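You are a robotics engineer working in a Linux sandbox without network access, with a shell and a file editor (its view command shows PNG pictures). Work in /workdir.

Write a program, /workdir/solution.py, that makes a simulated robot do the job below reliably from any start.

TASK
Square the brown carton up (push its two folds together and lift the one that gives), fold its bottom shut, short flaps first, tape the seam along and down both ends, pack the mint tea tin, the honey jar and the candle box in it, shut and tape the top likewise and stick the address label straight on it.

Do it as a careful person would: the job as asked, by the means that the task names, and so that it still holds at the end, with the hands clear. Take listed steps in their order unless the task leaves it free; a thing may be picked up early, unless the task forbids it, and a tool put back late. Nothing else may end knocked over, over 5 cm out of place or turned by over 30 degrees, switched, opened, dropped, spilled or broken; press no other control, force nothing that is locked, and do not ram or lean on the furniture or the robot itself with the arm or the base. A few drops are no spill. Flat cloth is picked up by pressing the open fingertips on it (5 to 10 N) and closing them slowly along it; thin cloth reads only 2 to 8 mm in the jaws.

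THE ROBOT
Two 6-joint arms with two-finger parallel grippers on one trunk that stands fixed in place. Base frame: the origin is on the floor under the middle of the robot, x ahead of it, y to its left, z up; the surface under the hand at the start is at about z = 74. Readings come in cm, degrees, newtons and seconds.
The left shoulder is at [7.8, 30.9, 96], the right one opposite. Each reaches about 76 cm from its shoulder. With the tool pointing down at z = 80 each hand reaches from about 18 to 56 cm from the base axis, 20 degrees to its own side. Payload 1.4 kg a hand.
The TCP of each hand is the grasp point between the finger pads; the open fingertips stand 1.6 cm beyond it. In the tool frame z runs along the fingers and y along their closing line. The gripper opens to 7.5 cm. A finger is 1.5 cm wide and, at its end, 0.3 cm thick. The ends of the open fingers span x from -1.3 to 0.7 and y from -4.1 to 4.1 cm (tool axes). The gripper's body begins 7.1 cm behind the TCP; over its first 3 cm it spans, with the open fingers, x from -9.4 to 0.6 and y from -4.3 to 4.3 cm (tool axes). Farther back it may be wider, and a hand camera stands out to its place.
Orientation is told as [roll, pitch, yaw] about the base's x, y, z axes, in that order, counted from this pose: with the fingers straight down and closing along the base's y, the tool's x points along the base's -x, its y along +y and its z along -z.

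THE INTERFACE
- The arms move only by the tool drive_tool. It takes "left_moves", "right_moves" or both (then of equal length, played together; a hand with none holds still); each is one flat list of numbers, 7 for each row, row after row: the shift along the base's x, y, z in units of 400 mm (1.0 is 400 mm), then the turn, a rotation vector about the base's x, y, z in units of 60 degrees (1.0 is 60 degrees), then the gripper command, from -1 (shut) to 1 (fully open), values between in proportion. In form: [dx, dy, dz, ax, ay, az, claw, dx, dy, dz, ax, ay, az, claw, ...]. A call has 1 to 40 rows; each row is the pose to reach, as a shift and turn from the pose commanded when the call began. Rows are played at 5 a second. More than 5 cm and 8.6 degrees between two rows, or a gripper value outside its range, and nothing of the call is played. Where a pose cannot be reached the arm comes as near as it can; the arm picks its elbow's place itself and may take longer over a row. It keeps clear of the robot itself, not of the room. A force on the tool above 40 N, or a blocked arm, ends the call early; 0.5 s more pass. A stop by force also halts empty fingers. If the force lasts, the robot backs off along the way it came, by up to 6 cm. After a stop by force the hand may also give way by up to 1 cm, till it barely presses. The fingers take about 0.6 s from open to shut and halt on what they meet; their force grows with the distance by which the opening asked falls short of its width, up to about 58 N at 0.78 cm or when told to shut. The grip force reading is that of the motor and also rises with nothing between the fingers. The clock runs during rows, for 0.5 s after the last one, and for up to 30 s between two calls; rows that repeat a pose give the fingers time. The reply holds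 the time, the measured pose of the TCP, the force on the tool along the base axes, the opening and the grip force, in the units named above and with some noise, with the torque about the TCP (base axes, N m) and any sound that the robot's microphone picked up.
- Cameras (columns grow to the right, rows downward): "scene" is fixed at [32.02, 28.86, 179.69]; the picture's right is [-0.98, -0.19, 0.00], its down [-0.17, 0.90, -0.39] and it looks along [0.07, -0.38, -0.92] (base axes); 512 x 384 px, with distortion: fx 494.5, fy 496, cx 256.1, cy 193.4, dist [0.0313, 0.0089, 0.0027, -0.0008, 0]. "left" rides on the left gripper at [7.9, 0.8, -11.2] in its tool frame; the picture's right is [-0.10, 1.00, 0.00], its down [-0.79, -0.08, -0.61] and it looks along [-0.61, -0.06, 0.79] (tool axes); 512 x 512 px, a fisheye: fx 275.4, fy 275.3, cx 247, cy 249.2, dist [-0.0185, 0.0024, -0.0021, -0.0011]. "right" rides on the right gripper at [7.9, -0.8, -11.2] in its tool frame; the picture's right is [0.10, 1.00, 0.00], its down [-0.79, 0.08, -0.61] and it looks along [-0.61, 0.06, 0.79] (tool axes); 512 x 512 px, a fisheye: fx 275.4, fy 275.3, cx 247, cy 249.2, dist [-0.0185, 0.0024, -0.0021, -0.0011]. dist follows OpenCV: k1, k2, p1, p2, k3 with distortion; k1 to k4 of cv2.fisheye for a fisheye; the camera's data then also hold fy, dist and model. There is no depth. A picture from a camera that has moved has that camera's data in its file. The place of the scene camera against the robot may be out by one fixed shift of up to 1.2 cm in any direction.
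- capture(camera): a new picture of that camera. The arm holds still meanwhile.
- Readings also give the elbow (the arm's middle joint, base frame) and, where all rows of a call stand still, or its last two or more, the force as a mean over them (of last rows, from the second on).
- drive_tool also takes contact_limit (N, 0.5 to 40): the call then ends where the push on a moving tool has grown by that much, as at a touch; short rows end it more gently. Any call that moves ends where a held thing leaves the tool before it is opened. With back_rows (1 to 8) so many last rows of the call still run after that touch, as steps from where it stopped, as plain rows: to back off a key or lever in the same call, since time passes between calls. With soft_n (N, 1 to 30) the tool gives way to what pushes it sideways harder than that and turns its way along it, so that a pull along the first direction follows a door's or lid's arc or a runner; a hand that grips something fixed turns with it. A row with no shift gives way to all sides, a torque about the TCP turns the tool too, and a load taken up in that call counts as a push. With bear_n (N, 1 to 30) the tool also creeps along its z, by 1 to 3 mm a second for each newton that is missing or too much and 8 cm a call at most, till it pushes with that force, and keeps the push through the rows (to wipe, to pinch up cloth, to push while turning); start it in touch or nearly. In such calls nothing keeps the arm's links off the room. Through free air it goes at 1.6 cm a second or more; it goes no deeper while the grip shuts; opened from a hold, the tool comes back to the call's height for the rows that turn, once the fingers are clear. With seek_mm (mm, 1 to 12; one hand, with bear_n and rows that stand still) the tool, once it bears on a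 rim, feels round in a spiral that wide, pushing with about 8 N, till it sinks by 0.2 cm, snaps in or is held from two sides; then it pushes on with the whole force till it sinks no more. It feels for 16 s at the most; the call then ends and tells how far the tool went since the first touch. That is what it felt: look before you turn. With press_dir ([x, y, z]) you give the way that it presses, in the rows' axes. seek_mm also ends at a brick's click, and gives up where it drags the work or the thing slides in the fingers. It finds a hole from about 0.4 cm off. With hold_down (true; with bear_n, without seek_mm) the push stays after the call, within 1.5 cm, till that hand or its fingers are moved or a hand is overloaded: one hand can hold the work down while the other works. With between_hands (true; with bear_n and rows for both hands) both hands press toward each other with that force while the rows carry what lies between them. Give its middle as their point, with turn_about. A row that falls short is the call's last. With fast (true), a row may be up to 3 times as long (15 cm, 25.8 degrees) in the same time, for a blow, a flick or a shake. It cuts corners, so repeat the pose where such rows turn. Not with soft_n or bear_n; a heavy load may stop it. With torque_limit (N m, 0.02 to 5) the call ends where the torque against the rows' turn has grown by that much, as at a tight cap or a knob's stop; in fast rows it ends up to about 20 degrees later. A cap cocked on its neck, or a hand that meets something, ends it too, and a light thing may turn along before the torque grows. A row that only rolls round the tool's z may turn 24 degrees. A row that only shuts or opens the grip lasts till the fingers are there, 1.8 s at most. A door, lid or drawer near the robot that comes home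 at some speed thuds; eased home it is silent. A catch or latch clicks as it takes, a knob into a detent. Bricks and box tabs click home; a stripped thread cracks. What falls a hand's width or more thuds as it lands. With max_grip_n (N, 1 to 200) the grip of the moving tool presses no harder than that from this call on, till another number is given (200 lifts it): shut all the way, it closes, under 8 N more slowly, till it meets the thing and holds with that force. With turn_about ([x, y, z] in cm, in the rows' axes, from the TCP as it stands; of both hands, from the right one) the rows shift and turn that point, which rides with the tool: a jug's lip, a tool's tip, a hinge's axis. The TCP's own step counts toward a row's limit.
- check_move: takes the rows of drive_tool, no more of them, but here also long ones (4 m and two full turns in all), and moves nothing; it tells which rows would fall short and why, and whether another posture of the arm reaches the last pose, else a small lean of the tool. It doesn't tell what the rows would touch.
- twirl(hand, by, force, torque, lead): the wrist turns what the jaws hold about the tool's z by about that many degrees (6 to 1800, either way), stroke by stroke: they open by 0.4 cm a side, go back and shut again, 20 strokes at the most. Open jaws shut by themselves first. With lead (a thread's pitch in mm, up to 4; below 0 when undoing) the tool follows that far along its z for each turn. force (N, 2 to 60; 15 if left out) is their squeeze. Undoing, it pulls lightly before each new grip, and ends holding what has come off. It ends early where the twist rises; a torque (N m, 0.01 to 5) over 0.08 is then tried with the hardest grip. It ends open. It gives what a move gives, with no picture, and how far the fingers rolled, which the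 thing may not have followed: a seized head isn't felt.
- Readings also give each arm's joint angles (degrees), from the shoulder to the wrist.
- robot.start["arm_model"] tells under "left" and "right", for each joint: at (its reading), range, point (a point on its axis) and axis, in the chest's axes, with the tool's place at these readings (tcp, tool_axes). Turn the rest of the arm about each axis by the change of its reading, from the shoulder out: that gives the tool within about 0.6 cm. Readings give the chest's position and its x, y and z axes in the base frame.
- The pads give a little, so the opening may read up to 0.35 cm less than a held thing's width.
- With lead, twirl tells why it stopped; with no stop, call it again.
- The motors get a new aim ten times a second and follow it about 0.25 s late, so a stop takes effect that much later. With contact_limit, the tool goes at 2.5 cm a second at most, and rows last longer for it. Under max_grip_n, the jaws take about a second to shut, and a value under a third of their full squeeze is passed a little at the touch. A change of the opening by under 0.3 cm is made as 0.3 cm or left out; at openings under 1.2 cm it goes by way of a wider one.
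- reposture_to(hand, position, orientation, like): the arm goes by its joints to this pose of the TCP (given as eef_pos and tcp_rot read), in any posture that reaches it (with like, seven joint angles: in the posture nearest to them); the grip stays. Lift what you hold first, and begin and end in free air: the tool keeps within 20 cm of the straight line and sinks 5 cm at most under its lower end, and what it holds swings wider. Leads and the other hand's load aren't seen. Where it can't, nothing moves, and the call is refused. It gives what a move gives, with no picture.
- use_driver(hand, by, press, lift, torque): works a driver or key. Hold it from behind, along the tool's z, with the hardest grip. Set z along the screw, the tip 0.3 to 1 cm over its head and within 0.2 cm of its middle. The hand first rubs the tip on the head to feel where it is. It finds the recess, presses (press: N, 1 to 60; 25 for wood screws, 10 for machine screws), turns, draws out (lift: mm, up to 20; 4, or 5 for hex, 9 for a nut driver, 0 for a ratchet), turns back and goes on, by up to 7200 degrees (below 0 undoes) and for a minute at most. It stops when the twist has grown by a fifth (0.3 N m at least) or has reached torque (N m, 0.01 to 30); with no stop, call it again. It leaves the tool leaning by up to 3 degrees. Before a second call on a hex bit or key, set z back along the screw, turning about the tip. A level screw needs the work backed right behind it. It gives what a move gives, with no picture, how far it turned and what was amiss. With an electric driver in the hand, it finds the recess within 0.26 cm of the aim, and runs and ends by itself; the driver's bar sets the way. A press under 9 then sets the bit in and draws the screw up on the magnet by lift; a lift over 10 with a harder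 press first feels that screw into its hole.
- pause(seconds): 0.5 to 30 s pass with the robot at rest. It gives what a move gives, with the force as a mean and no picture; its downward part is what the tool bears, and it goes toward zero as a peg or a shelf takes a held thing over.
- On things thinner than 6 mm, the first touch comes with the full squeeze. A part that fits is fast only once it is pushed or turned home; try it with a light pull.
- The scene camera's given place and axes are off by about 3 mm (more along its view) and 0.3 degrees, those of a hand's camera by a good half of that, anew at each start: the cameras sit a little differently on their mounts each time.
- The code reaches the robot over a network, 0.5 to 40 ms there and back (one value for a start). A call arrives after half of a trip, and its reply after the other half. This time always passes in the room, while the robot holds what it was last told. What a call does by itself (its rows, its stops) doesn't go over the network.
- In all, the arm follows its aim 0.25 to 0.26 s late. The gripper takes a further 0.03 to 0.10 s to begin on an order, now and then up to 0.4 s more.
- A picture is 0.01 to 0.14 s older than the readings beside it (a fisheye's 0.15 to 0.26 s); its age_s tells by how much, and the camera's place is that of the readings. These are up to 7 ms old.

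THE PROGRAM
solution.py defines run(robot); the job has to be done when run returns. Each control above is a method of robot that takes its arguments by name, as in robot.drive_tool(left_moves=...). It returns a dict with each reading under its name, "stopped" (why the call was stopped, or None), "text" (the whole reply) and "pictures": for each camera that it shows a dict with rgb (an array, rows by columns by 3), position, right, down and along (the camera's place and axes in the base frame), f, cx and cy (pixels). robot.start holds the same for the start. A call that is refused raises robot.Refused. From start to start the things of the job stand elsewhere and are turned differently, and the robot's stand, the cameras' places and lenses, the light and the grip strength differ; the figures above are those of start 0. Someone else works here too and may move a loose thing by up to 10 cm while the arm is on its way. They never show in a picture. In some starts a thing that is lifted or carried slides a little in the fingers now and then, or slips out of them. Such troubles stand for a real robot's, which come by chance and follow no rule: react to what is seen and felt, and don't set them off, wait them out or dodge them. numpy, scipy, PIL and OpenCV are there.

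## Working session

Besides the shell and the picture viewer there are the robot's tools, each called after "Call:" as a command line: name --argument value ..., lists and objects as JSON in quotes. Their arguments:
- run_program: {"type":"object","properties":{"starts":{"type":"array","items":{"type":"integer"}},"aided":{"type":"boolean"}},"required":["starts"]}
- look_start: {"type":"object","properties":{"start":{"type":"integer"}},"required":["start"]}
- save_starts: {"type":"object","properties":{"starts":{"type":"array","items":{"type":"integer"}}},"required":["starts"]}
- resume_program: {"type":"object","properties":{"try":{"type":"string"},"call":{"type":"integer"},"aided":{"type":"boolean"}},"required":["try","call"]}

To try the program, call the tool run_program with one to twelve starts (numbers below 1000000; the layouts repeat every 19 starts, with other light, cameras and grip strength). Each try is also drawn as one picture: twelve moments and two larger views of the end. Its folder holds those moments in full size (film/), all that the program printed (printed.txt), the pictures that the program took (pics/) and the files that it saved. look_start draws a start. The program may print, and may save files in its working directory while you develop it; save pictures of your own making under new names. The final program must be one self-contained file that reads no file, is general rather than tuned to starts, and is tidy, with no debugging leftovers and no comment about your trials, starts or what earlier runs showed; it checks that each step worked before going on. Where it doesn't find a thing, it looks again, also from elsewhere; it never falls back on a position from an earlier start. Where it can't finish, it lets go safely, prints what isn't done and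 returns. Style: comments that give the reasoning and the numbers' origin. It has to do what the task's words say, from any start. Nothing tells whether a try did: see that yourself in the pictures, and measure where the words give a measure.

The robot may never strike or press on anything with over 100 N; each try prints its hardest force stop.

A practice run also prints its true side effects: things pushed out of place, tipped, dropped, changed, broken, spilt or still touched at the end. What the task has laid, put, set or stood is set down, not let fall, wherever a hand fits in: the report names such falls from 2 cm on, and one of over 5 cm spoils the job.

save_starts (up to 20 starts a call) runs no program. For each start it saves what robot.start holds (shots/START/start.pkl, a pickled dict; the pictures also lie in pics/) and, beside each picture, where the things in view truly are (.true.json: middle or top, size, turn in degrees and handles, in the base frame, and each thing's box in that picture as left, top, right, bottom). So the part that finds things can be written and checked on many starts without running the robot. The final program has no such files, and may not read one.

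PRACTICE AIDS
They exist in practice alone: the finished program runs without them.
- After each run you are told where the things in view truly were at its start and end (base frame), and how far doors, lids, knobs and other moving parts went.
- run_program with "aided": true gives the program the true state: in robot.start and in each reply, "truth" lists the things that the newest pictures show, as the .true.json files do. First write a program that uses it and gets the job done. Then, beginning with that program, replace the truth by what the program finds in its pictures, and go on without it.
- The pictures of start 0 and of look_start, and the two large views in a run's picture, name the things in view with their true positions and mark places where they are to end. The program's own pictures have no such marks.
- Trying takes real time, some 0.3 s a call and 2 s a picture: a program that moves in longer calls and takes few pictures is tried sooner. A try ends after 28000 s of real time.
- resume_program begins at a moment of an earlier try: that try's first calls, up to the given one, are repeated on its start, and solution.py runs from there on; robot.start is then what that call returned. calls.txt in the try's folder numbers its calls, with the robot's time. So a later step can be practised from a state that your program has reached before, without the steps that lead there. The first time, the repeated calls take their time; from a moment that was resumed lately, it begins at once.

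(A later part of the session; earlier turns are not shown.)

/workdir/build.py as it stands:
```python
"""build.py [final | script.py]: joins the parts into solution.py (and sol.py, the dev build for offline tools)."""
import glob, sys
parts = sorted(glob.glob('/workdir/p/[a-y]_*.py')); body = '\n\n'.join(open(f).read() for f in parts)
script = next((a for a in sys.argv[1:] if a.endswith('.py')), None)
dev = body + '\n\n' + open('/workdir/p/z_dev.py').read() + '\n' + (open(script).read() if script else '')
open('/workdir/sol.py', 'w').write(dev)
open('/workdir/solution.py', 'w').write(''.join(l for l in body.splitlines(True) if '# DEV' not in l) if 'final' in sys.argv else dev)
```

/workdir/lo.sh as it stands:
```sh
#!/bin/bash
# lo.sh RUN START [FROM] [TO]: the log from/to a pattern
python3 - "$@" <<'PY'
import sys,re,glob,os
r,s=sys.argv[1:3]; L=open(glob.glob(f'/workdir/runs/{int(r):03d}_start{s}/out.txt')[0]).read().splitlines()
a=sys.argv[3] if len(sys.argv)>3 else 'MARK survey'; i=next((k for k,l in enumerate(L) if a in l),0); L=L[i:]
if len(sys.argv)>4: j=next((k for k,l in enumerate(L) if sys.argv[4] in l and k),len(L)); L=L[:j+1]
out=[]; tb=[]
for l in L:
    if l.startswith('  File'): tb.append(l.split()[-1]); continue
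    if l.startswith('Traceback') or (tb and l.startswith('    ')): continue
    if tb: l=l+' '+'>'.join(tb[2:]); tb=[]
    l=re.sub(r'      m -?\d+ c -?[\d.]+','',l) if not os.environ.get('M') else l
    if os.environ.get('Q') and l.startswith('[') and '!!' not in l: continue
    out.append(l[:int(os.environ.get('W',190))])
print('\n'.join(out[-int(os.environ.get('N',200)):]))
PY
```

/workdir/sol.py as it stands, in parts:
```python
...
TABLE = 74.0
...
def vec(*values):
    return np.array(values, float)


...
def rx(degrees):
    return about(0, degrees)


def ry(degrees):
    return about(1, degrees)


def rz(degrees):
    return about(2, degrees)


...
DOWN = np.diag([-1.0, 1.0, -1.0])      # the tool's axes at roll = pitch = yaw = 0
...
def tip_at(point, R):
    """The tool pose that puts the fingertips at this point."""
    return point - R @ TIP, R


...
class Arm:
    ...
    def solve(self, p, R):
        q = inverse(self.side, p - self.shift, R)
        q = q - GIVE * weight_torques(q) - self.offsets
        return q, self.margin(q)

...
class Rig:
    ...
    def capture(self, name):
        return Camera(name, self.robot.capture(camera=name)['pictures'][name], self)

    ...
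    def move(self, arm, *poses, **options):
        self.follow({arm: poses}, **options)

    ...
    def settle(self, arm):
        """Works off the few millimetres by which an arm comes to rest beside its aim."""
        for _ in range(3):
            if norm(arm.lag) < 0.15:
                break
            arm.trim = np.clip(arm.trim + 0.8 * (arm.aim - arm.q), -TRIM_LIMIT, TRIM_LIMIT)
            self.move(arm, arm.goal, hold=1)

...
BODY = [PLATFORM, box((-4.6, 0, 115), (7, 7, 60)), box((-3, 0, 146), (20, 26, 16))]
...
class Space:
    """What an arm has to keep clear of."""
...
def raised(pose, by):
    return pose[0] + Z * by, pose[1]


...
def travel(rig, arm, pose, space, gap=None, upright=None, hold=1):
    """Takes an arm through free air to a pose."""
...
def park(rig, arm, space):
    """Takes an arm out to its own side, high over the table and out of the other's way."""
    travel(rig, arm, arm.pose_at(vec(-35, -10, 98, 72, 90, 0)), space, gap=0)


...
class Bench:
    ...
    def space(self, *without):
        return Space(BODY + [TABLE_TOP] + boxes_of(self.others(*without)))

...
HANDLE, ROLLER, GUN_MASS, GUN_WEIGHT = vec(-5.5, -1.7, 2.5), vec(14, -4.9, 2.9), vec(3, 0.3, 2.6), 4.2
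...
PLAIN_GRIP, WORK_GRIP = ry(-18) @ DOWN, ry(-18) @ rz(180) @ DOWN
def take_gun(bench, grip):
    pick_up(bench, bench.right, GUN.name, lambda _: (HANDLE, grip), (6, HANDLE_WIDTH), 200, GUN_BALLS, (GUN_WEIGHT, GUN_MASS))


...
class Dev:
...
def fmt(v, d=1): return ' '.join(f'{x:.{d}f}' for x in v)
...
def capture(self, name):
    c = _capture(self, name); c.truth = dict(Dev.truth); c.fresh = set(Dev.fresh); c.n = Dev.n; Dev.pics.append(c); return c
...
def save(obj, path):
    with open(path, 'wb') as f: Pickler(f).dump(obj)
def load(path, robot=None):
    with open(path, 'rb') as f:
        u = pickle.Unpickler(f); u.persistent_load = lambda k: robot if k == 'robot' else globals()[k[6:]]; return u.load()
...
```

View /workdir/v/a.png

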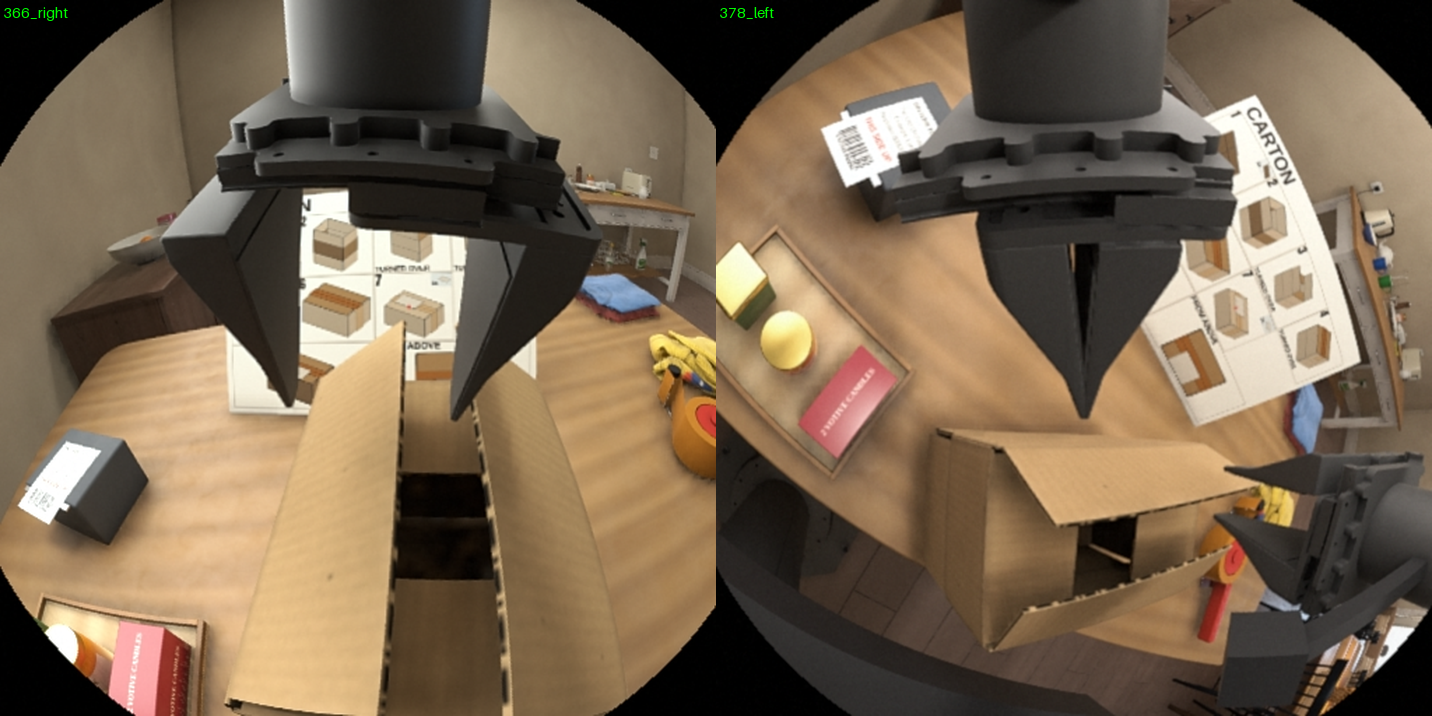

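```bash
cd /workdir; python3 - <<E
from PIL import Image
ims=[Image.open('runs/094_start0/pics/%s.png'%n).convert('RGB') for n in ('100_right','384_right')]
W=Image.new('RGB',(1400,700))
for k,im in enumerate(ims): W.paste(im.crop((90,0,410,320)).resize((700,700),Image.LANCZOS),(700*k,0))
W.save('v/a.png')
E
```

```text
(no output)
```

View /workdir/v/a.png

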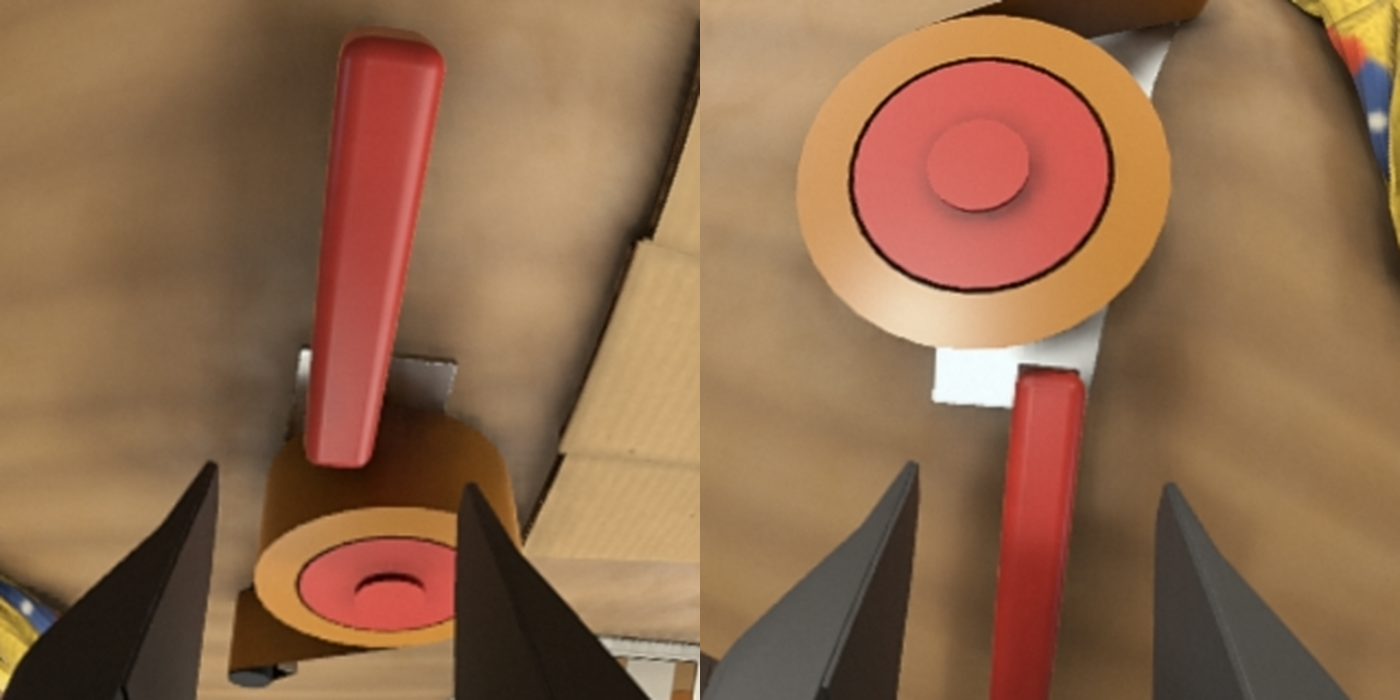

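```bash
cd /workdir; python3 - <<E
from PIL import Image
ims=[Image.open('runs/094_start0/pics/%s.png'%n).convert('RGB') for n in ('096_right',)]
W=ims[0].crop((100,0,400,260)).resize((1050,910),Image.LANCZOS)
W.save('v/a.png')
E
grep -n "GUN =" -A12 p/e_things.py | cut -c1-220
```

```text
80:GUN = Thing('tape gun', [box((-9.1, -1.65, 2.9), (12.4, 2.4, 3.2)), box((11, -3.2, 2.9), (8.5, 4, 5.6), rz(-35))]
81-            + [box((3.65, 1.05, 2.9), (10, 4.3, 5), rz(turn)) for turn in (0, 45, 90, 135)],
82-            [rectangle(-9.1, -1.65, 4.25, 12.2, 2, 1.5), rectangle(-9.1, -1.65, 1.5, 12.2, 2, 1.5), ring(3.65, 1.05, 5.4, 5.3, 20),
83-             ring(3.65, 1.05, 5.4, 3.7), ring(3.65, 1.05, 0.6, 5.3), ring(13.9, -4.8, 5.7, 1.05, 8)],
84-            {'red': np.vstack([grid([-14, -11, -8, -5], [-1.65], [2.2, 3.8]), ring(3.65, 1.05, 5.4, 2.3, 4)[:, 0]]),
85-             'orange': ring(3.65, 1.05, 5, 4.6, 8)[:, 0]})
86-# The leaflet leans back on its stand; its place is the middle of its foot.
87-LEAFLET = Thing('leaflet', [box(ry(30.6) @ Z * 15.2, (1, 42, 30.6), ry(30.6))], [rectangle(-15.4, 0, 0, 30, 41.9) @ ry(120.6).T], {})
88-
89-# The carton between the middle planes of its board.
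90-LENGTH, WIDTH, HEIGHT, FLAP, BOARD = 22.05, 15.3, 9.6, 7.6, 0.35
91-FLAT = 3.5             # the angle between its walls as it lies flat
92-SHORT, LONG = ('left', 'right'), ('near', 'far')
```

View /workdir/v/a.png

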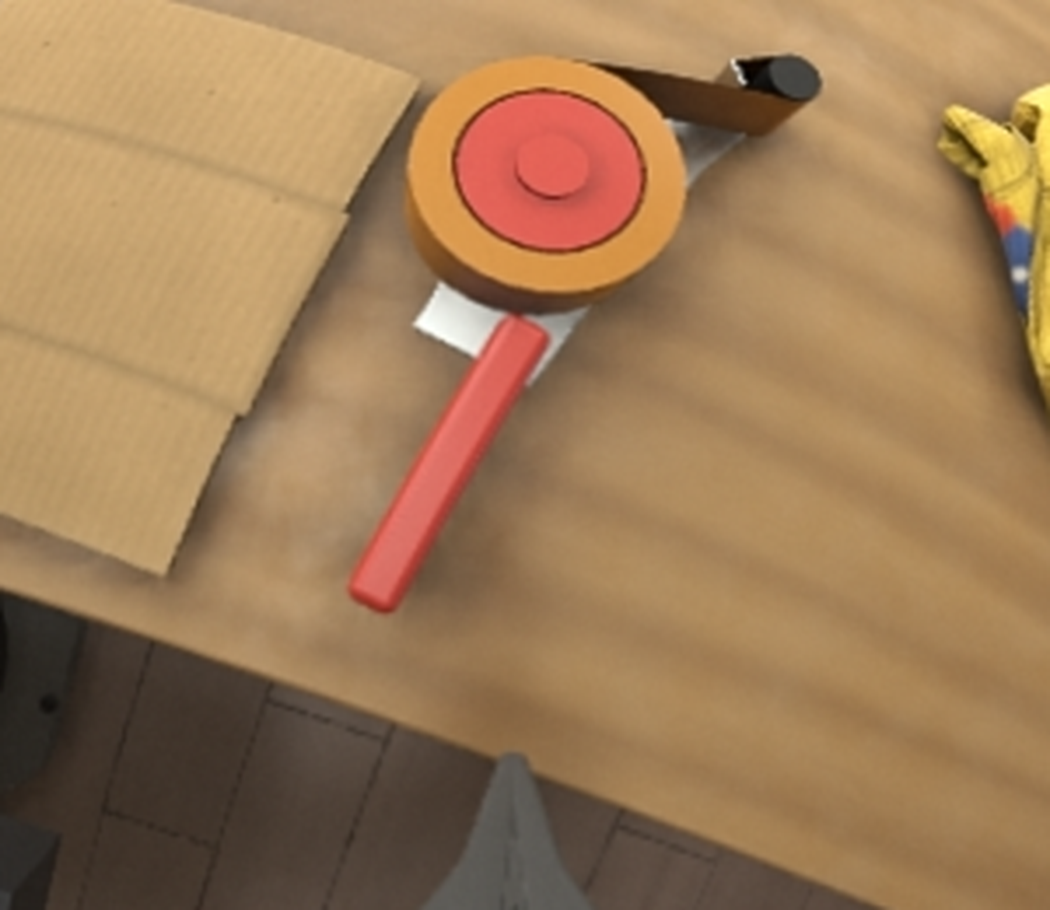

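```bash
cd /workdir; grep -a "MARK" runs/094_start15/out.txt | head -3; grep -a "LOOK\|place" runs/094_start15/out.txt | head -8; cat > x1.py <<'E'
def dev_main(robot):
    bench, n, Dev.truth = load('/workdir/runs/094_start15/state_bottom.pkl', robot); Dev.n = n
    rig, right = bench.rig, bench.right
    park(rig, bench.left, bench.space()); take_gun(bench, WORK_GRIP)
    def pose(u, v, h, lean, F=(0, 0, 0), twist=0, roll=0):
        C = rz(-45); R = C @ rz(twist) @ rx(roll) @ ry(lean) @ rx(90); at = vec(40, -50, TABLE + 1.2 + h) + C @ vec(u, v, 0)
        p = at + R @ (HANDLE - ROLLER); f = C @ vec(*F)
        return p, R @ WORK_GRIP, np.r_[f, np.cross(at - p, f)]
    def go(*a, pic=False, **k):
        rig.heard = ''
        with contextlib.redirect_stdout(None): rig.move(right, pose(*a, **k), hold=1)
        p, R = right.pose; G = R @ WORK_GRIP.T; r = (p + G @ (ROLLER - HANDLE) - vec(40, -50, TABLE + 1.2)) @ rz(-45); gx = rz(-45).T @ G[:, 0]
        print(Dev.n, a[:4], k, '->', fmt(r), 'lean %.0f' % np.degrees(np.arctan2(-gx[2], gx[0])), rig.heard)
        if pic: rig.capture('right')
        return 'snap' in rig.heard
    D = (-0.7, 0, -5)
    def start(v, lean):
        print('--- start', v, lean)
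        with contextlib.redirect_stdout(None): travel(rig, right, pose(4, v, 4, lean)[:2], Space(BODY)); rig.settle(right)
        go(4, v, 1, lean); go(3, v, 0, lean, D); go(-1, v, 0, lean, D)
    def cut(u, v, l0):
        for lean in range(l0, 156, 5):
            if go(u, v, 0, lean, D, pic=lean % 15 == 0): break
        go(u, v, 4, lean)
    start(0, 80); cut(-1, 0, 90)
    start(6, 90)
    for u in (-0.7, -0.3, 0.2, 1, 2):
        if go(u, 6, 0, 90, D): break
    go(-3, 6, 0, 90, D); cut(-3, 6, 120)
    start(-6, 100)
    for h in (0.5, 1, 2, 4):
        if go(-1, -6, h, 100): break
    go(-2, -6, 0, 100, D, pic=True); go(-4, -6, 0, 100, D)
    for v in (-5.5, -5, -4):
        if go(-4, v, 0, 100, D): break
    go(-6, v, 0, 100, D, pic=True); cut(-6, v, 120)
E
python3 build.py x1.py
```

```text
MARK survey call 79 cpu 17 clock 131.0
MARK aside call 97 cpu 17 clock None
MARK open call 119 cpu 21 clock None
  place carton 41.0 -32.3 -89.0 cost 2.5
  place tape gun 42.3 -66.1 15.3 cost 2.8
  LOOK tape gun 43.6 -56.7 -7.1  moved -0.0 0.4 -1.5 score 0.61 err -0.0 0.3 0.0 -1.1
  LOOK tape gun 42.6 -66.3 16.3  moved 0.3 -0.2 1.0 score 0.77 err 0.1 0.3 0.0 0.3
  place carton 41.2 -32.3 -88.9 cost 2.5
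  LOOK carton 41.1 -28.5 -90.0 skew 4 moved -0.0 0.0 -0.2 score 0.45 err -0.1 0.4 0.1 0.0
  LOOK carton 40.2 -25.0 -85.4 skew 56 moved -0.8 -2.4 3.5 score 0.51 (0.13) err -0.0 0.3 0.2 -0.4
  place carton 36.2 -22.0 -58.1 cost 0.1
```

Call:
resume_program --try "094_start15" --call 237 --aided true

```text
start 15: the program ran to its end; ended at 498 s after 19 calls; force stops 0; side effects: parcel gun is still touched; picture: runs/095_start15/film.png
truly, at the start (base frame, cm): brown carton middle [41.7, -20.1, 74.2], turned -90.0 degrees; mint tea tin middle [37.3, 1.5, 78.0], turned 86.0 degrees; brown carton inside top [37.5, -20.1, 81.8], turned -90.0 degrees; honey jar middle [37.8, 8.8, 77.8], turned 86.0 degrees; candle box middle [38.2, 16.2, 77.1], turned 176.0 degrees; address label middle [55.2, 7.8, 81.5], turned -115.0 degrees; brown carton back bottom flap middle [33.1, -35.2, 75.1], turned to 0.0 degrees (shut 90.0, open 0.0); brown carton front bottom flap middle [33.1, -20.2, 74.2], turned to 0.0 degrees (shut 90.0, open 0.0); brown carton back wall middle [41.8, -35.1, 75.1], turned to 178.0 degrees (shut 90.0, open 0.0); brown carton left bottom flap middle [33.4, -16.7, 74.8], turned to 0.0 degrees (shut 90.0, open 0.0); brown carton right bottom flap middle [33.5, -38.7, 74.4], turned to -0.0 degrees (shut 90.0, open 0.0); brown carton left wall middle [41.7, -16.6, 74.8], turned to 2.0 degrees (shut 90.0, open 0.0); brown carton right wall middle [41.8, -38.7, 74.4], turned to 2.0 degrees (shut 90.0, open 0.0); brown carton back top flap middle [50.4, -35.1, 75.1], turned to 0.0 degrees (shut 90.0, open 0.0); brown carton front top flap middle [50.3, -20.1, 74.2], turned to 0.0 degrees (shut 90.0, open 0.0); brown carton left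 top flap middle [49.9, -16.6, 74.8], turned to 0.0 degrees (shut 90.0, open 0.0)
truly, at the end (base frame, cm): brown carton middle [33.8, -23.0, 86.4], turned -57.0 degrees; mint tea tin middle [37.3, 1.5, 78.0], turned 86.0 degrees; brown carton inside top [40.2, -18.8, 90.6], turned -57.0 degrees; honey jar middle [37.8, 8.8, 77.8], turned 86.0 degrees; candle box middle [38.2, 16.2, 77.1], turned 176.0 degrees; address label middle [55.2, 7.8, 81.5], turned -115.0 degrees; red tape gun middle [44.5, -52.7, 89.0], turned 106.0 degrees; brown carton right wall middle [46.5, -28.4, 86.4], turned to 87.4 degrees (shut 90.0, open 0.0); brown carton right bottom flap middle [44.5, -25.2, 90.5], turned to 94.3 degrees (shut 90.0, open 0.0); brown carton right top flap middle [46.4, -28.4, 78.2], turned to 1.0 degrees (shut 90.0, open 0.0); brown carton front bottom flap middle [35.9, -21.5, 94.0], turned to 42.9 degrees (shut 90.0, open 0.0); brown carton front top flap middle [33.7, -23.0, 77.8], turned to -0.8 degrees (shut 90.0, open 0.0); brown carton back bottom flap middle [44.4, -16.8, 93.5], turned to 53.1 degrees (shut 90.0, open 0.0); brown carton back wall middle [47.0, -15.1, 86.4], turned to 92.6 degrees (shut 90.0, open 0.0); brown carton left bottom flap middle [36.2, -12.9, 90.5], turned to 94.8 degrees (shut 90.0, open 0.0); leaflet middle [73.0, -26.3, 87.3], turned -88.0 degrees
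truly, parts that move: brown carton back bottom flap turns from 90 (shut) to 0 (open) degrees: 0 at the start, -27.1 to 90.5 on the way, 53.1 at the end; brown carton front bottom flap turns from 90 (shut) to 0 (open) degrees: 0 at the start, -31.7 to 74.5 on the way, 42.9 at the end; brown carton back wall turns from 90 (shut) to 0 (open) degrees: 178 at the start, 45 to 178 on the way, 92.6 at the end; brown carton left bottom flap turns from 90 (shut) to 0 (open) degrees: 0 at the start, 0 to 156.5 on the way, 94.8 at the end; brown carton right bottom flap turns from 90 (shut) to 0 (open) degrees: -0 at the start, -0.3 to 155.7 on the way, 94.3 at the end; brown carton left wall turns from 90 (shut) to 0 (open) degrees: 2 at the start, 2 to 135 on the way, 87.4 at the end; brown carton right wall turns from 90 (shut) to 0 (open) degrees: 2 at the start, 2 to 135 on the way, 87.4 at the end; brown carton back top flap turns from 90 (shut) to 0 (open) degrees: 0 at the start, -0.6 to 8.6 on the way, 2 at the end
EXC
wall 42 cpu 1
```

```bash
cd /workdir; tail -n 22 runs/095_start15/out.txt | cut -c1-160
```

```text
253 (-1, 0, 0, 80) {} -> -0.6 0.3 0.5 lean 79 
254 (-1, 0, 0, 90) {} -> -0.9 0.3 0.4 lean 90 
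256 (-1, 0, 0, 95) {} -> -0.8 0.2 0.4 lean 95 
Traceback (most recent call last):
  File "solution.py", line 2294, in run
    try: dev_main(Spy(robot))
         ~~~~~~~~^^^^^^^^^^^^
  File "solution.py", line 2323, in dev_main
    start(0, 80); cut(-1, 0, 90)
                  ~~~^^^^^^^^^^^
  File "solution.py", line 2321, in cut
    if go(u, v, 0, lean, D, pic=lean % 15 == 0): break
       ~~^^^^^^^^^^^^^^^^^^^^^^^^^^^^^^^^^^^^^^
  File "solution.py", line 2309, in go
    with contextlib.redirect_stdout(None): rig.move(right, pose(*a, **k), hold=1)
                                           ~~~~~~~~^^^^^^^^^^^^^^^^^^^^^^^^^^^^^^
  File "solution.py", line 399, in move
    self.follow({arm: poses}, **options)
    ~~~~~~~~~~~^^^^^^^^^^^^^^^^^^^^^^^^^
  File "solution.py", line 385, in follow
    raise Trouble(f'the {arm.name} arm cannot reach {p.round()}')
<run_path>.Trouble: the right arm cannot reach [ 44. -53.  94.]
```

```bash
cd /workdir; tail -n 28 runs/095_start15/out.txt | head -7| cut -c1-160; cat > /tmp/q.py <<'E'
import sys; sys.path.insert(0,'/workdir')
from sol import *
class R: Refused=Exception
bench,n,_=load('/workdir/runs/094_start15/state_bottom.pkl',None)
right=bench.right
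for x,y,z in ((40,-50,75.2),(32,-48,75.2),(38,-40,75.2),(30,-40,75.2)):
  for yaw in (-20,-45,-60,-75,-90,-110):
    out=[]
    for lean in range(40,160,10):
        R=rz(yaw)@ry(lean)@rx(90); p=vec(x,y,z)+R@(HANDLE-ROLLER); out.append(right.solve(p,R@WORK_GRIP)[1])
    print(x,y,yaw,fmt(out,0))
E
python3 /tmp/q.py
```

```text
[246] r 37.7 -69.9 74.9 e -0.0 -0.1 0.5 F 0 2 1 | th=87 33.8 -23.0 86.4 y-57 t90
[247] r 37.7 -69.8 74.9 e -0.0 -0.0 0.4 F -2 3 3 gap 2.18 | th=87 33.8 -23.0 86.4 y-57 t90
[248] r 37.7 -69.8 80.9 e 0.3 -0.2 0.7 F 1 -1 -7 gap 2.18 | rb=94 th=87 33.8 -23.0 86.4 y-57 t90
--- start 0 80
251 (4, 0, 1, 80) {} -> 4.7 0.1 1.5 lean 79 
252 (3, 0, 0, 80) {} -> 3.2 0.0 0.5 lean 80 
253 (-1, 0, 0, 80) {} -> -0.6 0.3 0.5 lean 79 
40 -50 -20 -28 -44 -59 -56 -44 -57 -56 -56 -56 -56 -57 -58
40 -50 -45 -15 -7 -2 3 6 9 -9 -33 -37 -41 -45 -49
40 -50 -60 -7 5 19 19 17 14 13 11 -7 -21 -26 -34
40 -50 -75 -6 1 11 22 30 24 19 15 12 9 1 -21
40 -50 -90 3 6 11 18 26 35 31 25 19 14 10 6
40 -50 -110 19 20 19 20 22 25 29 34 34 27 22 17
32 -48 -20 -21 -36 -50 -64 -51 -39 -44 -60 -59 -58 -58 -59
32 -48 -45 -37 -60 -48 -32 -21 -12 -12 -24 -47 -48 -50 -52
32 -48 -60 -10 2 12 12 12 12 12 8 -7 -35 -40 -45
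32 -48 -75 -29 -10 1 12 21 17 14 12 10 8 -2 -28
32 -48 -90 -14 -9 -2 5 14 23 22 17 13 9 6 3
32 -48 -110 6 3 3 5 8 12 17 23 23 17 12 8
38 -40 -20 -33 -52 -59 -44 -31 -22 -27 -50 -51 -52 -53 -55
38 -40 -45 -15 -1 13 15 14 13 12 12 -1 -29 -35 -41
38 -40 -60 -22 -8 2 13 25 20 16 13 10 8 6 -21
38 -40 -75 -8 -5 1 8 16 25 26 20 15 11 7 4
38 -40 -90 6 4 5 8 12 17 22 29 24 18 13 8
38 -40 -110 25 22 17 14 12 11 11 13 16 20 18 9
30 -40 -20 -20 -36 -52 -61 -46 -34 -23 -30 -41 -56 -56 -56
30 -40 -45 -29 -64 -34 -16 -6 1 6 0 -10 -22 -46 -49
30 -40 -60 -68 -26 1 11 15 13 12 11 11 5 -10 -30
30 -40 -75 -17 -12 -4 2 9 19 16 13 10 8 7 5
30 -40 -90 -7 -7 -4 -0 4 9 16 19 14 9 6 3
30 -40 -110 14 8 4 3 2 3 4 7 12 16 10 6
```

```bash
cd /workdir; sed -i 's/rz(-45)/rz(-110)/g; s/vec(40, -50, TABLE + 1.2 + h)/vec(41, -50, TABLE + 0.9 + h)/; s/vec(40, -50, TABLE + 1.2))/vec(41, -50, TABLE + 1.2))/; s/pose(4, v, 4, lean)/pose(8, v, 4, lean)/; s/go(4, v, 1, lean); go(3, v, 0, lean, D); go(-1, v, 0, lean, D)/go(8, v, 1, lean); go(7, v, 0, lean, D); go(-1, v, 0, lean, D, pic=True)/' x1.py; python3 build.py x1.py
```

```text
(no output)
```

Call:
resume_program --try "094_start15" --call 237 --aided true

```text
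start 15: the program ran to its end; ended at 569 s after 87 calls; force stops 0; side effects: parcel gun is still touched; picture: runs/096_start15/film.png
truly, at the start (base frame, cm): brown carton middle [41.7, -20.1, 74.2], turned -90.0 degrees; mint tea tin middle [37.3, 1.5, 78.0], turned 86.0 degrees; brown carton inside top [37.5, -20.1, 81.8], turned -90.0 degrees; honey jar middle [37.8, 8.8, 77.8], turned 86.0 degrees; candle box middle [38.2, 16.2, 77.1], turned 176.0 degrees; address label middle [55.2, 7.8, 81.5], turned -115.0 degrees; brown carton back bottom flap middle [33.1, -35.2, 75.1], turned to 0.0 degrees (shut 90.0, open 0.0); brown carton front bottom flap middle [33.1, -20.2, 74.2], turned to 0.0 degrees (shut 90.0, open 0.0); brown carton back wall middle [41.8, -35.1, 75.1], turned to 178.0 degrees (shut 90.0, open 0.0); brown carton left bottom flap middle [33.4, -16.7, 74.8], turned to 0.0 degrees (shut 90.0, open 0.0); brown carton right bottom flap middle [33.5, -38.7, 74.4], turned to -0.0 degrees (shut 90.0, open 0.0); brown carton left wall middle [41.7, -16.6, 74.8], turned to 2.0 degrees (shut 90.0, open 0.0); brown carton right wall middle [41.8, -38.7, 74.4], turned to 2.0 degrees (shut 90.0, open 0.0); brown carton back top flap middle [50.4, -35.1, 75.1], turned to 0.0 degrees (shut 90.0, open 0.0); brown carton front top flap middle [50.3, -20.1, 74.2], turned to 0.0 degrees (shut 90.0, open 0.0); brown carton left top flap middle [49.9, -16.6, 74.8], turned to 0.0 degrees (shut 90.0, open 0.0)
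truly, at the end (base frame, cm): brown carton middle [33.8, -23.0, 86.4], turned -57.0 degrees; mint tea tin middle [37.3, 1.5, 78.0], turned 86.0 degrees; brown carton inside top [40.2, -18.8, 90.6], turned -57.0 degrees; honey jar middle [37.8, 8.8, 77.8], turned 86.0 degrees; candle box middle [38.2, 16.2, 77.1], turned 176.0 degrees; address label middle [55.2, 7.8, 81.5], turned -115.0 degrees; red tape gun middle [34.0, -56.8, 81.7], turned 75.0 degrees; brown carton right wall middle [46.5, -28.4, 86.4], turned to 87.4 degrees (shut 90.0, open 0.0); brown carton right top flap middle [46.4, -28.4, 78.2], turned to 1.0 degrees (shut 90.0, open 0.0); yellow t-shirt middle [61.7, -83.7, 76.3], its own corners (two of the hem, then the upper outer ends) [[63.7, -92.5, 74.2], [69.6, -85.5, 75.5], [70.5, -78.1, 75.1], [51.6, -87.2, 74.1]], the middle of its top edge [65.0, -73.0, 75.4], 24% lying open; brown carton right bottom flap middle [44.5, -25.2, 90.5], turned to 94.3 degrees (shut 90.0, open 0.0); brown carton front top flap middle [33.7, -23.0, 77.8], turned to -0.8 degrees (shut 90.0, open 0.0); brown carton front bottom flap middle [35.9, -21.5, 94.0], turned to 42.9 degrees (shut 90.0, open 0.0)
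truly, parts that move: brown carton back bottom flap turns from 90 (shut) to 0 (open) degrees: 0 at the start, 0 to 53.1 on the way, 53.1 at the end; brown carton front bottom flap turns from 90 (shut) to 0 (open) degrees: 0 at the start, 0 to 42.9 on the way, 42.9 at the end; brown carton back wall turns from 90 (shut) to 0 (open) degrees: 178 at the start, 92.6 to 178 on the way, 92.6 at the end; brown carton left bottom flap turns from 90 (shut) to 0 (open) degrees: 0 at the start, 0 to 94.8 on the way, 94.8 at the end; brown carton right bottom flap turns from 90 (shut) to 0 (open) degrees: -0 at the start, -0 to 94.3 on the way, 94.3 at the end; brown carton left wall turns from 90 (shut) to 0 (open) degrees: 2 at the start, 2 to 87.4 on the way, 87.4 at the end; brown carton right wall turns from 90 (shut) to 0 (open) degrees: 2 at the start, 2 to 87.4 on the way, 87.4 at the end; brown carton back top flap turns from 90 (shut) to 0 (open) degrees: 0 at the start, 0 to 0 on the way, 0 at the end
wall 161 cpu 1
```

```bash
cd /workdir; ./lo.sh 96 15 "--- start" | cut -c1-140; ls runs/096_start15/pics/*.png | sed 's/.*\///' | tr '\n' ' '
```

```text
--- start 0 80
247 (8, 0, 1, 80) {} -> 8.1 0.2 1.0 lean 80 
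248 (7, 0, 0, 80) {} -> 6.9 0.8 0.4 lean 80 
249 (-1, 0, 0, 80) {} -> -1.5 1.1 0.5 lean 80 
251 (-1, 0, 0, 90) {} -> -1.0 0.8 0.4 lean 90 
253 (-1, 0, 0, 95) {} -> -1.0 0.8 0.4 lean 95 
254 (-1, 0, 0, 100) {} -> -0.9 0.8 0.4 lean 100 
255 (-1, 0, 0, 105) {} -> -0.8 0.8 0.4 lean 105 
257 (-1, 0, 0, 110) {} -> -0.8 0.8 0.4 lean 110 
258 (-1, 0, 0, 115) {} -> -0.7 0.8 0.4 lean 115 
259 (-1, 0, 0, 120) {} -> -0.5 0.8 0.5 lean 119 
261 (-1, 0, 0, 125) {} -> -0.5 0.8 0.4 lean 125 
262 (-1, 0, 0, 130) {} -> -0.4 0.8 0.4 lean 130 
263 (-1, 0, 0, 135) {} -> -0.2 1.0 0.8 lean 132 
265 (-1, 0, 0, 140) {} -> -0.0 1.1 1.7 lean 137 
266 (-1, 0, 0, 145) {} -> 0.2 1.3 2.6 lean 142 
267 (-1, 0, 0, 150) {} -> 0.6 1.8 3.6 lean 147 
269 (-1, 0, 0, 155) {} -> 1.0 2.1 4.6 lean 153 
270 (-1, 0, 4, 155) {} -> -0.4 0.5 5.4 lean 155 
--- start 6 90
273 (8, 6, 1, 90) {} -> 8.0 5.7 0.6 lean 90 
274 (7, 6, 0, 90) {} -> 7.0 6.3 0.2 lean 90 
275 (-1, 6, 0, 90) {} -> -1.0 6.6 0.2 lean 90 
277 (-0.7, 6, 0, 90) {} -> -0.8 6.5 0.2 lean 90 
278 (-0.3, 6, 0, 90) {} -> -0.8 6.4 0.2 lean 90 
279 (0.2, 6, 0, 90) {} -> -0.6 6.3 0.1 lean 91 
280 (1, 6, 0, 90) {} -> -0.1 6.2 0.2 lean 91 
281 (2, 6, 0, 90) {} -> 0.6 6.2 0.1 lean 92 
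282 (-3, 6, 0, 90) {} -> -3.1 6.5 0.2 lean 90 
283 (-3, 6, 0, 120) {} -> -2.0 7.0 0.2 lean 119 
285 (-3, 6, 0, 125) {} -> -1.9 7.0 0.1 lean 124 
286 (-3, 6, 0, 130) {} -> -1.9 6.9 0.1 lean 129 
287 (-3, 6, 0, 135) {} -> -1.9 6.7 0.5 lean 132 
289 (-3, 6, 0, 140) {} -> -1.8 7.1 1.4 lean 137 
290 (-3, 6, 0, 145) {} -> -1.7 7.3 2.4 lean 142 
291 (-3, 6, 0, 150) {} -> -1.3 7.5 3.5 lean 148 
293 (-3, 6, 0, 155) {} -> -0.8 7.8 4.5 lean 153 
294 (-3, 6, 4, 155) {} -> -1.9 6.5 5.2 lean 154 
--- start -6 100
297 (8, -6, 1, 100) {} -> 8.2 -6.2 0.7 lean 100 
298 (7, -6, 0, 100) {} -> 6.8 -5.5 0.4 lean 100 
299 (-1, -6, 0, 100) {} -> -0.9 -5.2 0.4 lean 99 
301 (-1, -6, 0.5, 100) {} -> -1.1 -5.5 0.5 lean 100 
302 (-1, -6, 1, 100) {} -> -1.5 -6.1 0.5 lean 101 
303 (-1, -6, 2, 100) {} -> -1.6 -6.2 1.5 lean 101 
304 (-1, -6, 4, 100) {} -> -1.5 -6.2 3.5 lean 101 
305 (-2, -6, 0, 100) {} -> -3.0 -5.7 0.3 lean 102 
307 (-4, -6, 0, 100) {} -> -4.3 -5.4 0.3 lean 100 
308 (-4, -5.5, 0, 100) {} -> -4.5 -5.0 0.3 lean 101 
309 (-4, -5, 0, 100) {} -> -4.7 -4.6 0.3 lean 101 
310 (-4, -4, 0, 100) {} -> -5.0 -3.7 0.2 lean 101 
311 (-6, -4, 0, 100) {} -> -6.4 -3.4 0.3 lean 100 
313 (-6, -4, 0, 120) {} -> -5.6 -3.2 0.3 lean 119 
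315 (-6, -4, 0, 125) {} -> -5.5 -3.2 0.3 lean 124 
316 (-6, -4, 0, 130) {} -> -5.5 -3.4 0.3 lean 129 
317 (-6, -4, 0, 135) {} -> -5.1 -2.9 0.4 lean 132 
319 (-6, -4, 0, 140) {} -> -5.0 -2.7 1.4 lean 137 
320 (-6, -4, 0, 145) {} -> -4.8 -2.4 2.4 lean 142 
321 (-6, -4, 0, 150) {} -> -4.4 -2.3 3.5 lean 148 
323 (-6, -4, 0, 155) {} -> -3.8 -1.8 4.2 lean 153 
324 (-6, -4, 4, 155) {} -> -5.1 -2.9 5.2 lean 154 
279_scene.png 282_right.png 283_scene.png 292_right.png 294_right.png 298_right.png 303_right.png 307_right.png 311_right.png 319_right.png 328_right.png 332_right.png 336_right.png 344_right.png 350_right.png 357_right.png 359_right.png 363_right.png 367_right.png 
```

```bash
cd /workdir; cat > x1.py <<'E'
def dev_main(robot):
    bench, n, Dev.truth = load('/workdir/runs/094_start15/state_aside.pkl', robot); Dev.n = n
    rig, right, left = bench.rig, bench.right, bench.left
    take_gun(bench, WORK_GRIP)
    hold = tip_at(vec(38, -13, 75), rx(-20) @ DOWN)
    travel(rig, left, raised(hold, 5), bench.space(), gap=0); rig.move(left, (*hold, -18 * Z), hold=2)
    O = vec(40, -36, TABLE + 2.3); C = rz(-90)
    def pose(u, v, h, lean, F=(0, 0, 0), twist=0, roll=0):
        R = C @ rz(twist) @ rx(roll) @ ry(lean) @ rx(90); at = O + Z * h + C @ vec(u, v, 0)
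        p = at + R @ (HANDLE - ROLLER); f = C @ vec(*F)
        return p, R @ WORK_GRIP, np.r_[f, np.cross(at - p, f)]
    def go(*a, pic=False, **k):
        rig.heard = ''
        with contextlib.redirect_stdout(None): rig.move(right, pose(*a, **k), hold=1)
        p, R = right.pose; G = R @ WORK_GRIP.T; r = (p + G @ (ROLLER - HANDLE) - O) @ C; gx = C.T @ G[:, 0]
        print(Dev.n, a[:4], k or '', '->', fmt(r), 'lean %.0f' % np.degrees(np.arctan2(-gx[2], gx[0])), rig.heard)
        if pic: rig.capture('right')
        return 'snap' in rig.heard
    D = (-0.7, 0, -5)
    def start(v, lean):
        print('--- start', v, lean)
        with contextlib.redirect_stdout(None): travel(rig, right, pose(8, v, 4, lean)[:2], Space(BODY)); rig.settle(right)
        go(8, v, 1, lean); go(7, v, 0, lean, D); go(5, v, 0, lean, D); go(-1, v, 0, lean, D, pic=True)
    def cut(u, v, l0):
        for lean in range(l0, 146, 5):
            if go(u, v, 0, lean, D, pic=lean % 15 == 0): break
        go(u, v, 4, lean, pic=True)
    start(0, 80); cut(-1, 0, 90)
    start(6, 90)
    for u in (0, 1, 2, 3, 4):
        if go(u, 6, 0, 90, D): break
    go(-3, 6, 0, 90, D); cut(-3, 6, 115)
    start(-6, 100)
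    for h in (1, 2, 4):
        if go(-1, -6, h, 100): break
    go(-2, -6, 0, 100, D, pic=True); go(-4, -6, 0, 100, D)
    for v in (-5, -4):
        if go(-4, v, 0, 100, D): break
    go(-6, v, 0, 100, D, pic=True); cut(-6, v, 115)
    rig.capture('scene')
E
python3 build.py x1.py
```

```text
(no output)
```

Call:
resume_program --try "094_start15" --call 97 --aided true

```text
start 15: the program ran to its end; ended at 270 s after 89 calls; force stops 0; side effects: parcel left bottom is still touched; parcel gun is still touched; picture: runs/097_start15/film.png
truly, at the start (base frame, cm): brown carton middle [41.7, -20.1, 74.2], turned -90.0 degrees; mint tea tin middle [37.3, 1.5, 78.0], turned 86.0 degrees; brown carton inside top [37.5, -20.1, 81.8], turned -90.0 degrees; honey jar middle [37.8, 8.8, 77.8], turned 86.0 degrees; candle box middle [38.2, 16.2, 77.1], turned 176.0 degrees; address label middle [55.2, 7.8, 81.5], turned -115.0 degrees; brown carton back bottom flap middle [33.1, -35.2, 75.1], turned to 0.0 degrees (shut 90.0, open 0.0); brown carton front bottom flap middle [33.1, -20.2, 74.2], turned to 0.0 degrees (shut 90.0, open 0.0); brown carton back wall middle [41.8, -35.1, 75.1], turned to 178.0 degrees (shut 90.0, open 0.0); brown carton left bottom flap middle [33.4, -16.7, 74.8], turned to 0.0 degrees (shut 90.0, open 0.0); brown carton right bottom flap middle [33.5, -38.7, 74.4], turned to -0.0 degrees (shut 90.0, open 0.0); brown carton left wall middle [41.7, -16.6, 74.8], turned to 2.0 degrees (shut 90.0, open 0.0); brown carton right wall middle [41.8, -38.7, 74.4], turned to 2.0 degrees (shut 90.0, open 0.0); brown carton back top flap middle [50.4, -35.1, 75.1], turned to 0.0 degrees (shut 90.0, open 0.0); brown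 carton front top flap middle [50.3, -20.1, 74.2], turned to 0.0 degrees (shut 90.0, open 0.0); brown carton left top flap middle [49.9, -16.6, 74.8], turned to 0.0 degrees (shut 90.0, open 0.0)
truly, at the end (base frame, cm): brown carton middle [41.7, -20.3, 74.2], turned -90.0 degrees; mint tea tin middle [37.3, 1.5, 78.0], turned 86.0 degrees; brown carton inside top [37.5, -20.3, 81.8], turned -90.0 degrees; honey jar middle [37.8, 8.8, 77.8], turned 86.0 degrees; candle box middle [38.2, 16.2, 77.1], turned 176.0 degrees; address label middle [55.2, 7.8, 81.5], turned -115.0 degrees; red tape gun middle [33.9, -43.4, 84.7], turned 112.0 degrees; brown carton left bottom flap middle [33.5, -16.8, 74.8], turned to 0.1 degrees (shut 90.0, open 0.0); brown carton left wall middle [41.7, -16.8, 74.8], turned to 2.1 degrees (shut 90.0, open 0.0); brown carton front bottom flap middle [33.1, -20.3, 74.2], turned to 0.1 degrees (shut 90.0, open 0.0); brown carton left top flap middle [50.0, -16.7, 74.8], turned to 0.0 degrees (shut 90.0, open 0.0); brown carton front top flap middle [50.4, -20.2, 74.2], turned to 0.0 degrees (shut 90.0, open 0.0); brown carton back bottom flap middle [33.2, -35.3, 75.1], turned to 0.5 degrees (shut 90.0, open 0.0); brown carton back wall middle [41.8, -35.3, 75.1], turned to 178.0 degrees (shut 90.0, open 0.0); gift tray middle [37.8, 8.8, 74.7], turned 86.0 degrees; brown carton right top flap middle [50.1, -38.7, 74.4], turned to -0.0 degrees (shut 90.0, open 0.0)
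truly, parts that move: brown carton back bottom flap turns from 90 (shut) to 0 (open) degrees: 0 at the start, 0 to 0.5 on the way, 0.5 at the end; brown carton front bottom flap turns from 90 (shut) to 0 (open) degrees: 0 at the start, 0 to 0.1 on the way, 0.1 at the end; brown carton back wall turns from 90 (shut) to 0 (open) degrees: 178 at the start, 178 to 178 on the way, 178 at the end; brown carton left bottom flap turns from 90 (shut) to 0 (open) degrees: 0 at the start, 0 to 0.2 on the way, 0.1 at the end; brown carton right bottom flap turns from 90 (shut) to 0 (open) degrees: -0 at the start, -0.1 to -0 on the way, -0 at the end; brown carton left wall turns from 90 (shut) to 0 (open) degrees: 2 at the start, 2 to 2.1 on the way, 2.1 at the end; brown carton right wall turns from 90 (shut) to 0 (open) degrees: 2 at the start, 2 to 2 on the way, 2 at the end; brown carton back top flap turns from 90 (shut) to 0 (open) degrees: 0 at the start, 0 to 0.4 on the way, 0.4 at the end
wall 191 cpu 1
```

```bash
cd /workdir; ./lo.sh 97 15 "--- start" | cut -c1-140; ls runs/097_start15/pics/*.png | sed 's/.*\///' | tr '\n' ' '
```

```text
--- start 0 80
111 (8, 0, 1, 80)  -> 8.0 0.0 1.1 lean 80 
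112 (7, 0, 0, 80)  -> 7.0 0.4 0.6 lean 80 
113 (5, 0, 0, 80)  -> 5.0 0.6 0.7 lean 80 
114 (-1, 0, 0, 80)  -> -1.2 0.8 0.7 lean 80 
116 (-1, 0, 0, 90)  -> -0.8 0.7 0.7 lean 90 
118 (-1, 0, 0, 95)  -> -0.8 0.8 0.7 lean 95 
119 (-1, 0, 0, 100)  -> -0.8 0.7 0.6 lean 100 
120 (-1, 0, 0, 105)  -> -0.7 0.8 0.6 lean 105 
122 (-1, 0, 0, 110)  -> -0.6 0.6 0.7 lean 110 
123 (-1, 0, 0, 115)  -> -0.6 0.6 0.7 lean 114 
124 (-1, 0, 0, 120)  -> -0.4 0.7 0.7 lean 119 
126 (-1, 0, 0, 125)  -> -0.3 0.7 0.7 lean 124 
127 (-1, 0, 0, 130)  -> -0.2 0.7 0.6 lean 129 
128 (-1, 0, 0, 135)  -> -0.1 0.9 0.9 lean 132 
130 (-1, 0, 0, 140)  -> 0.1 1.0 1.7 lean 137 
131 (-1, 0, 0, 145)  -> 0.4 1.1 2.7 lean 142 
132 (-1, 0, 4, 145)  -> -1.6 -0.6 4.8 lean 147 
--- start 6 90
136 (8, 6, 1, 90)  -> 8.1 5.7 0.9 lean 90 
137 (7, 6, 0, 90)  -> 6.8 6.3 0.4 lean 90 
138 (5, 6, 0, 90)  -> 5.0 6.4 0.5 lean 90 
139 (-1, 6, 0, 90)  -> -1.1 6.6 0.5 lean 90 
141 (0, 6, 0, 90)  -> -0.7 6.4 0.5 lean 91 
142 (1, 6, 0, 90)  -> -0.1 6.1 0.4 lean 91 
143 (2, 6, 0, 90)  -> 0.6 6.0 0.4 lean 92 
144 (3, 6, 0, 90)  -> 1.3 6.0 0.4 lean 92 
145 (4, 6, 0, 90)  -> 2.4 5.9 0.4 lean 92 
146 (-3, 6, 0, 90)  -> -3.1 6.6 0.5 lean 90 
147 (-3, 6, 0, 115)  -> -2.1 7.0 0.5 lean 114 
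148 (-3, 6, 0, 120)  -> -2.0 7.0 0.5 lean 119 
150 (-3, 6, 0, 125)  -> -2.0 7.0 0.5 lean 124 
151 (-3, 6, 0, 130)  -> -1.9 7.0 0.4 lean 129 
152 (-3, 6, 0, 135)  -> -1.9 6.8 0.7 lean 132 
154 (-3, 6, 0, 140)  -> -1.8 7.0 1.5 lean 136 
155 (-3, 6, 0, 145)  -> -1.6 7.5 2.4 lean 141 
156 (-3, 6, 4, 145)  -> -3.6 5.4 4.5 lean 147 
--- start -6 100
160 (8, -6, 1, 100)  -> 8.1 -6.1 0.9 lean 100 
161 (7, -6, 0, 100)  -> 7.1 -5.7 0.6 lean 100 
162 (5, -6, 0, 100)  -> 5.0 -5.6 0.6 lean 100 
163 (-1, -6, 0, 100)  -> -0.7 -5.6 0.6 lean 99 
165 (-1, -6, 1, 100)  -> -1.4 -6.2 0.8 lean 101 
166 (-1, -6, 2, 100)  -> -1.3 -6.1 1.9 lean 101 
167 (-1, -6, 4, 100)  -> -1.4 -6.1 3.9 lean 101 
168 (-2, -6, 0, 100)  -> -3.2 -6.3 0.3 lean 102 
170 (-4, -6, 0, 100)  -> -4.1 -6.1 0.3 lean 100 
171 (-4, -5, 0, 100)  -> -4.2 -5.2 0.2 lean 100 
172 (-4, -4, 0, 100)  -> -4.3 -4.4 0.1 lean 100 
173 (-6, -4, 0, 100)  -> -5.2 -4.0 -0.0 lean 99 
175 (-6, -4, 0, 115)  -> -4.9 -3.4 0.1 lean 113 
176 (-6, -4, 0, 120)  -> -4.8 -3.3 0.1 lean 118 
178 (-6, -4, 0, 125)  -> -4.7 -3.3 0.2 lean 123 
179 (-6, -4, 0, 130)  -> -4.7 -3.3 0.2 lean 128 
180 (-6, -4, 0, 135)  -> -4.6 -3.3 0.5 lean 131 
182 (-6, -4, 0, 140)  -> -4.6 -3.2 1.4 lean 136 
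183 (-6, -4, 0, 145)  -> -4.3 -3.2 2.4 lean 141 
184 (-6, -4, 4, 145)  -> -6.6 -4.7 4.8 lean 147 
120_scene.png 122_right.png 123_scene.png 140_right.png 142_right.png 147_right.png 151_right.png 155_right.png 160_right.png 167_right.png 177_right.png 182_right.png 186_right.png 194_right.png 199_right.png 204_right.png 208_right.png 212_right.png 216_right.png 217_scene.png 
```

```bash
cd /workdir; python3 - <<E
from PIL import Image
P='runs/097_start15/pics/'
W=Image.new('RGB',(1350,450))
for k,n in enumerate(('142_right','151_right')): W.paste(Image.open(P+n+'.png').convert('RGB').crop((170,0,420,250)).resize((450,450),Image.LANCZOS),(450*k,0))
W.paste(Image.open(P+'217_scene.png').convert('RGB').crop((150,20,400,270)).resize((450,450),Image.LANCZOS),(900,0))
W.save('v/a.png')
E
```

```text
(no output)
```

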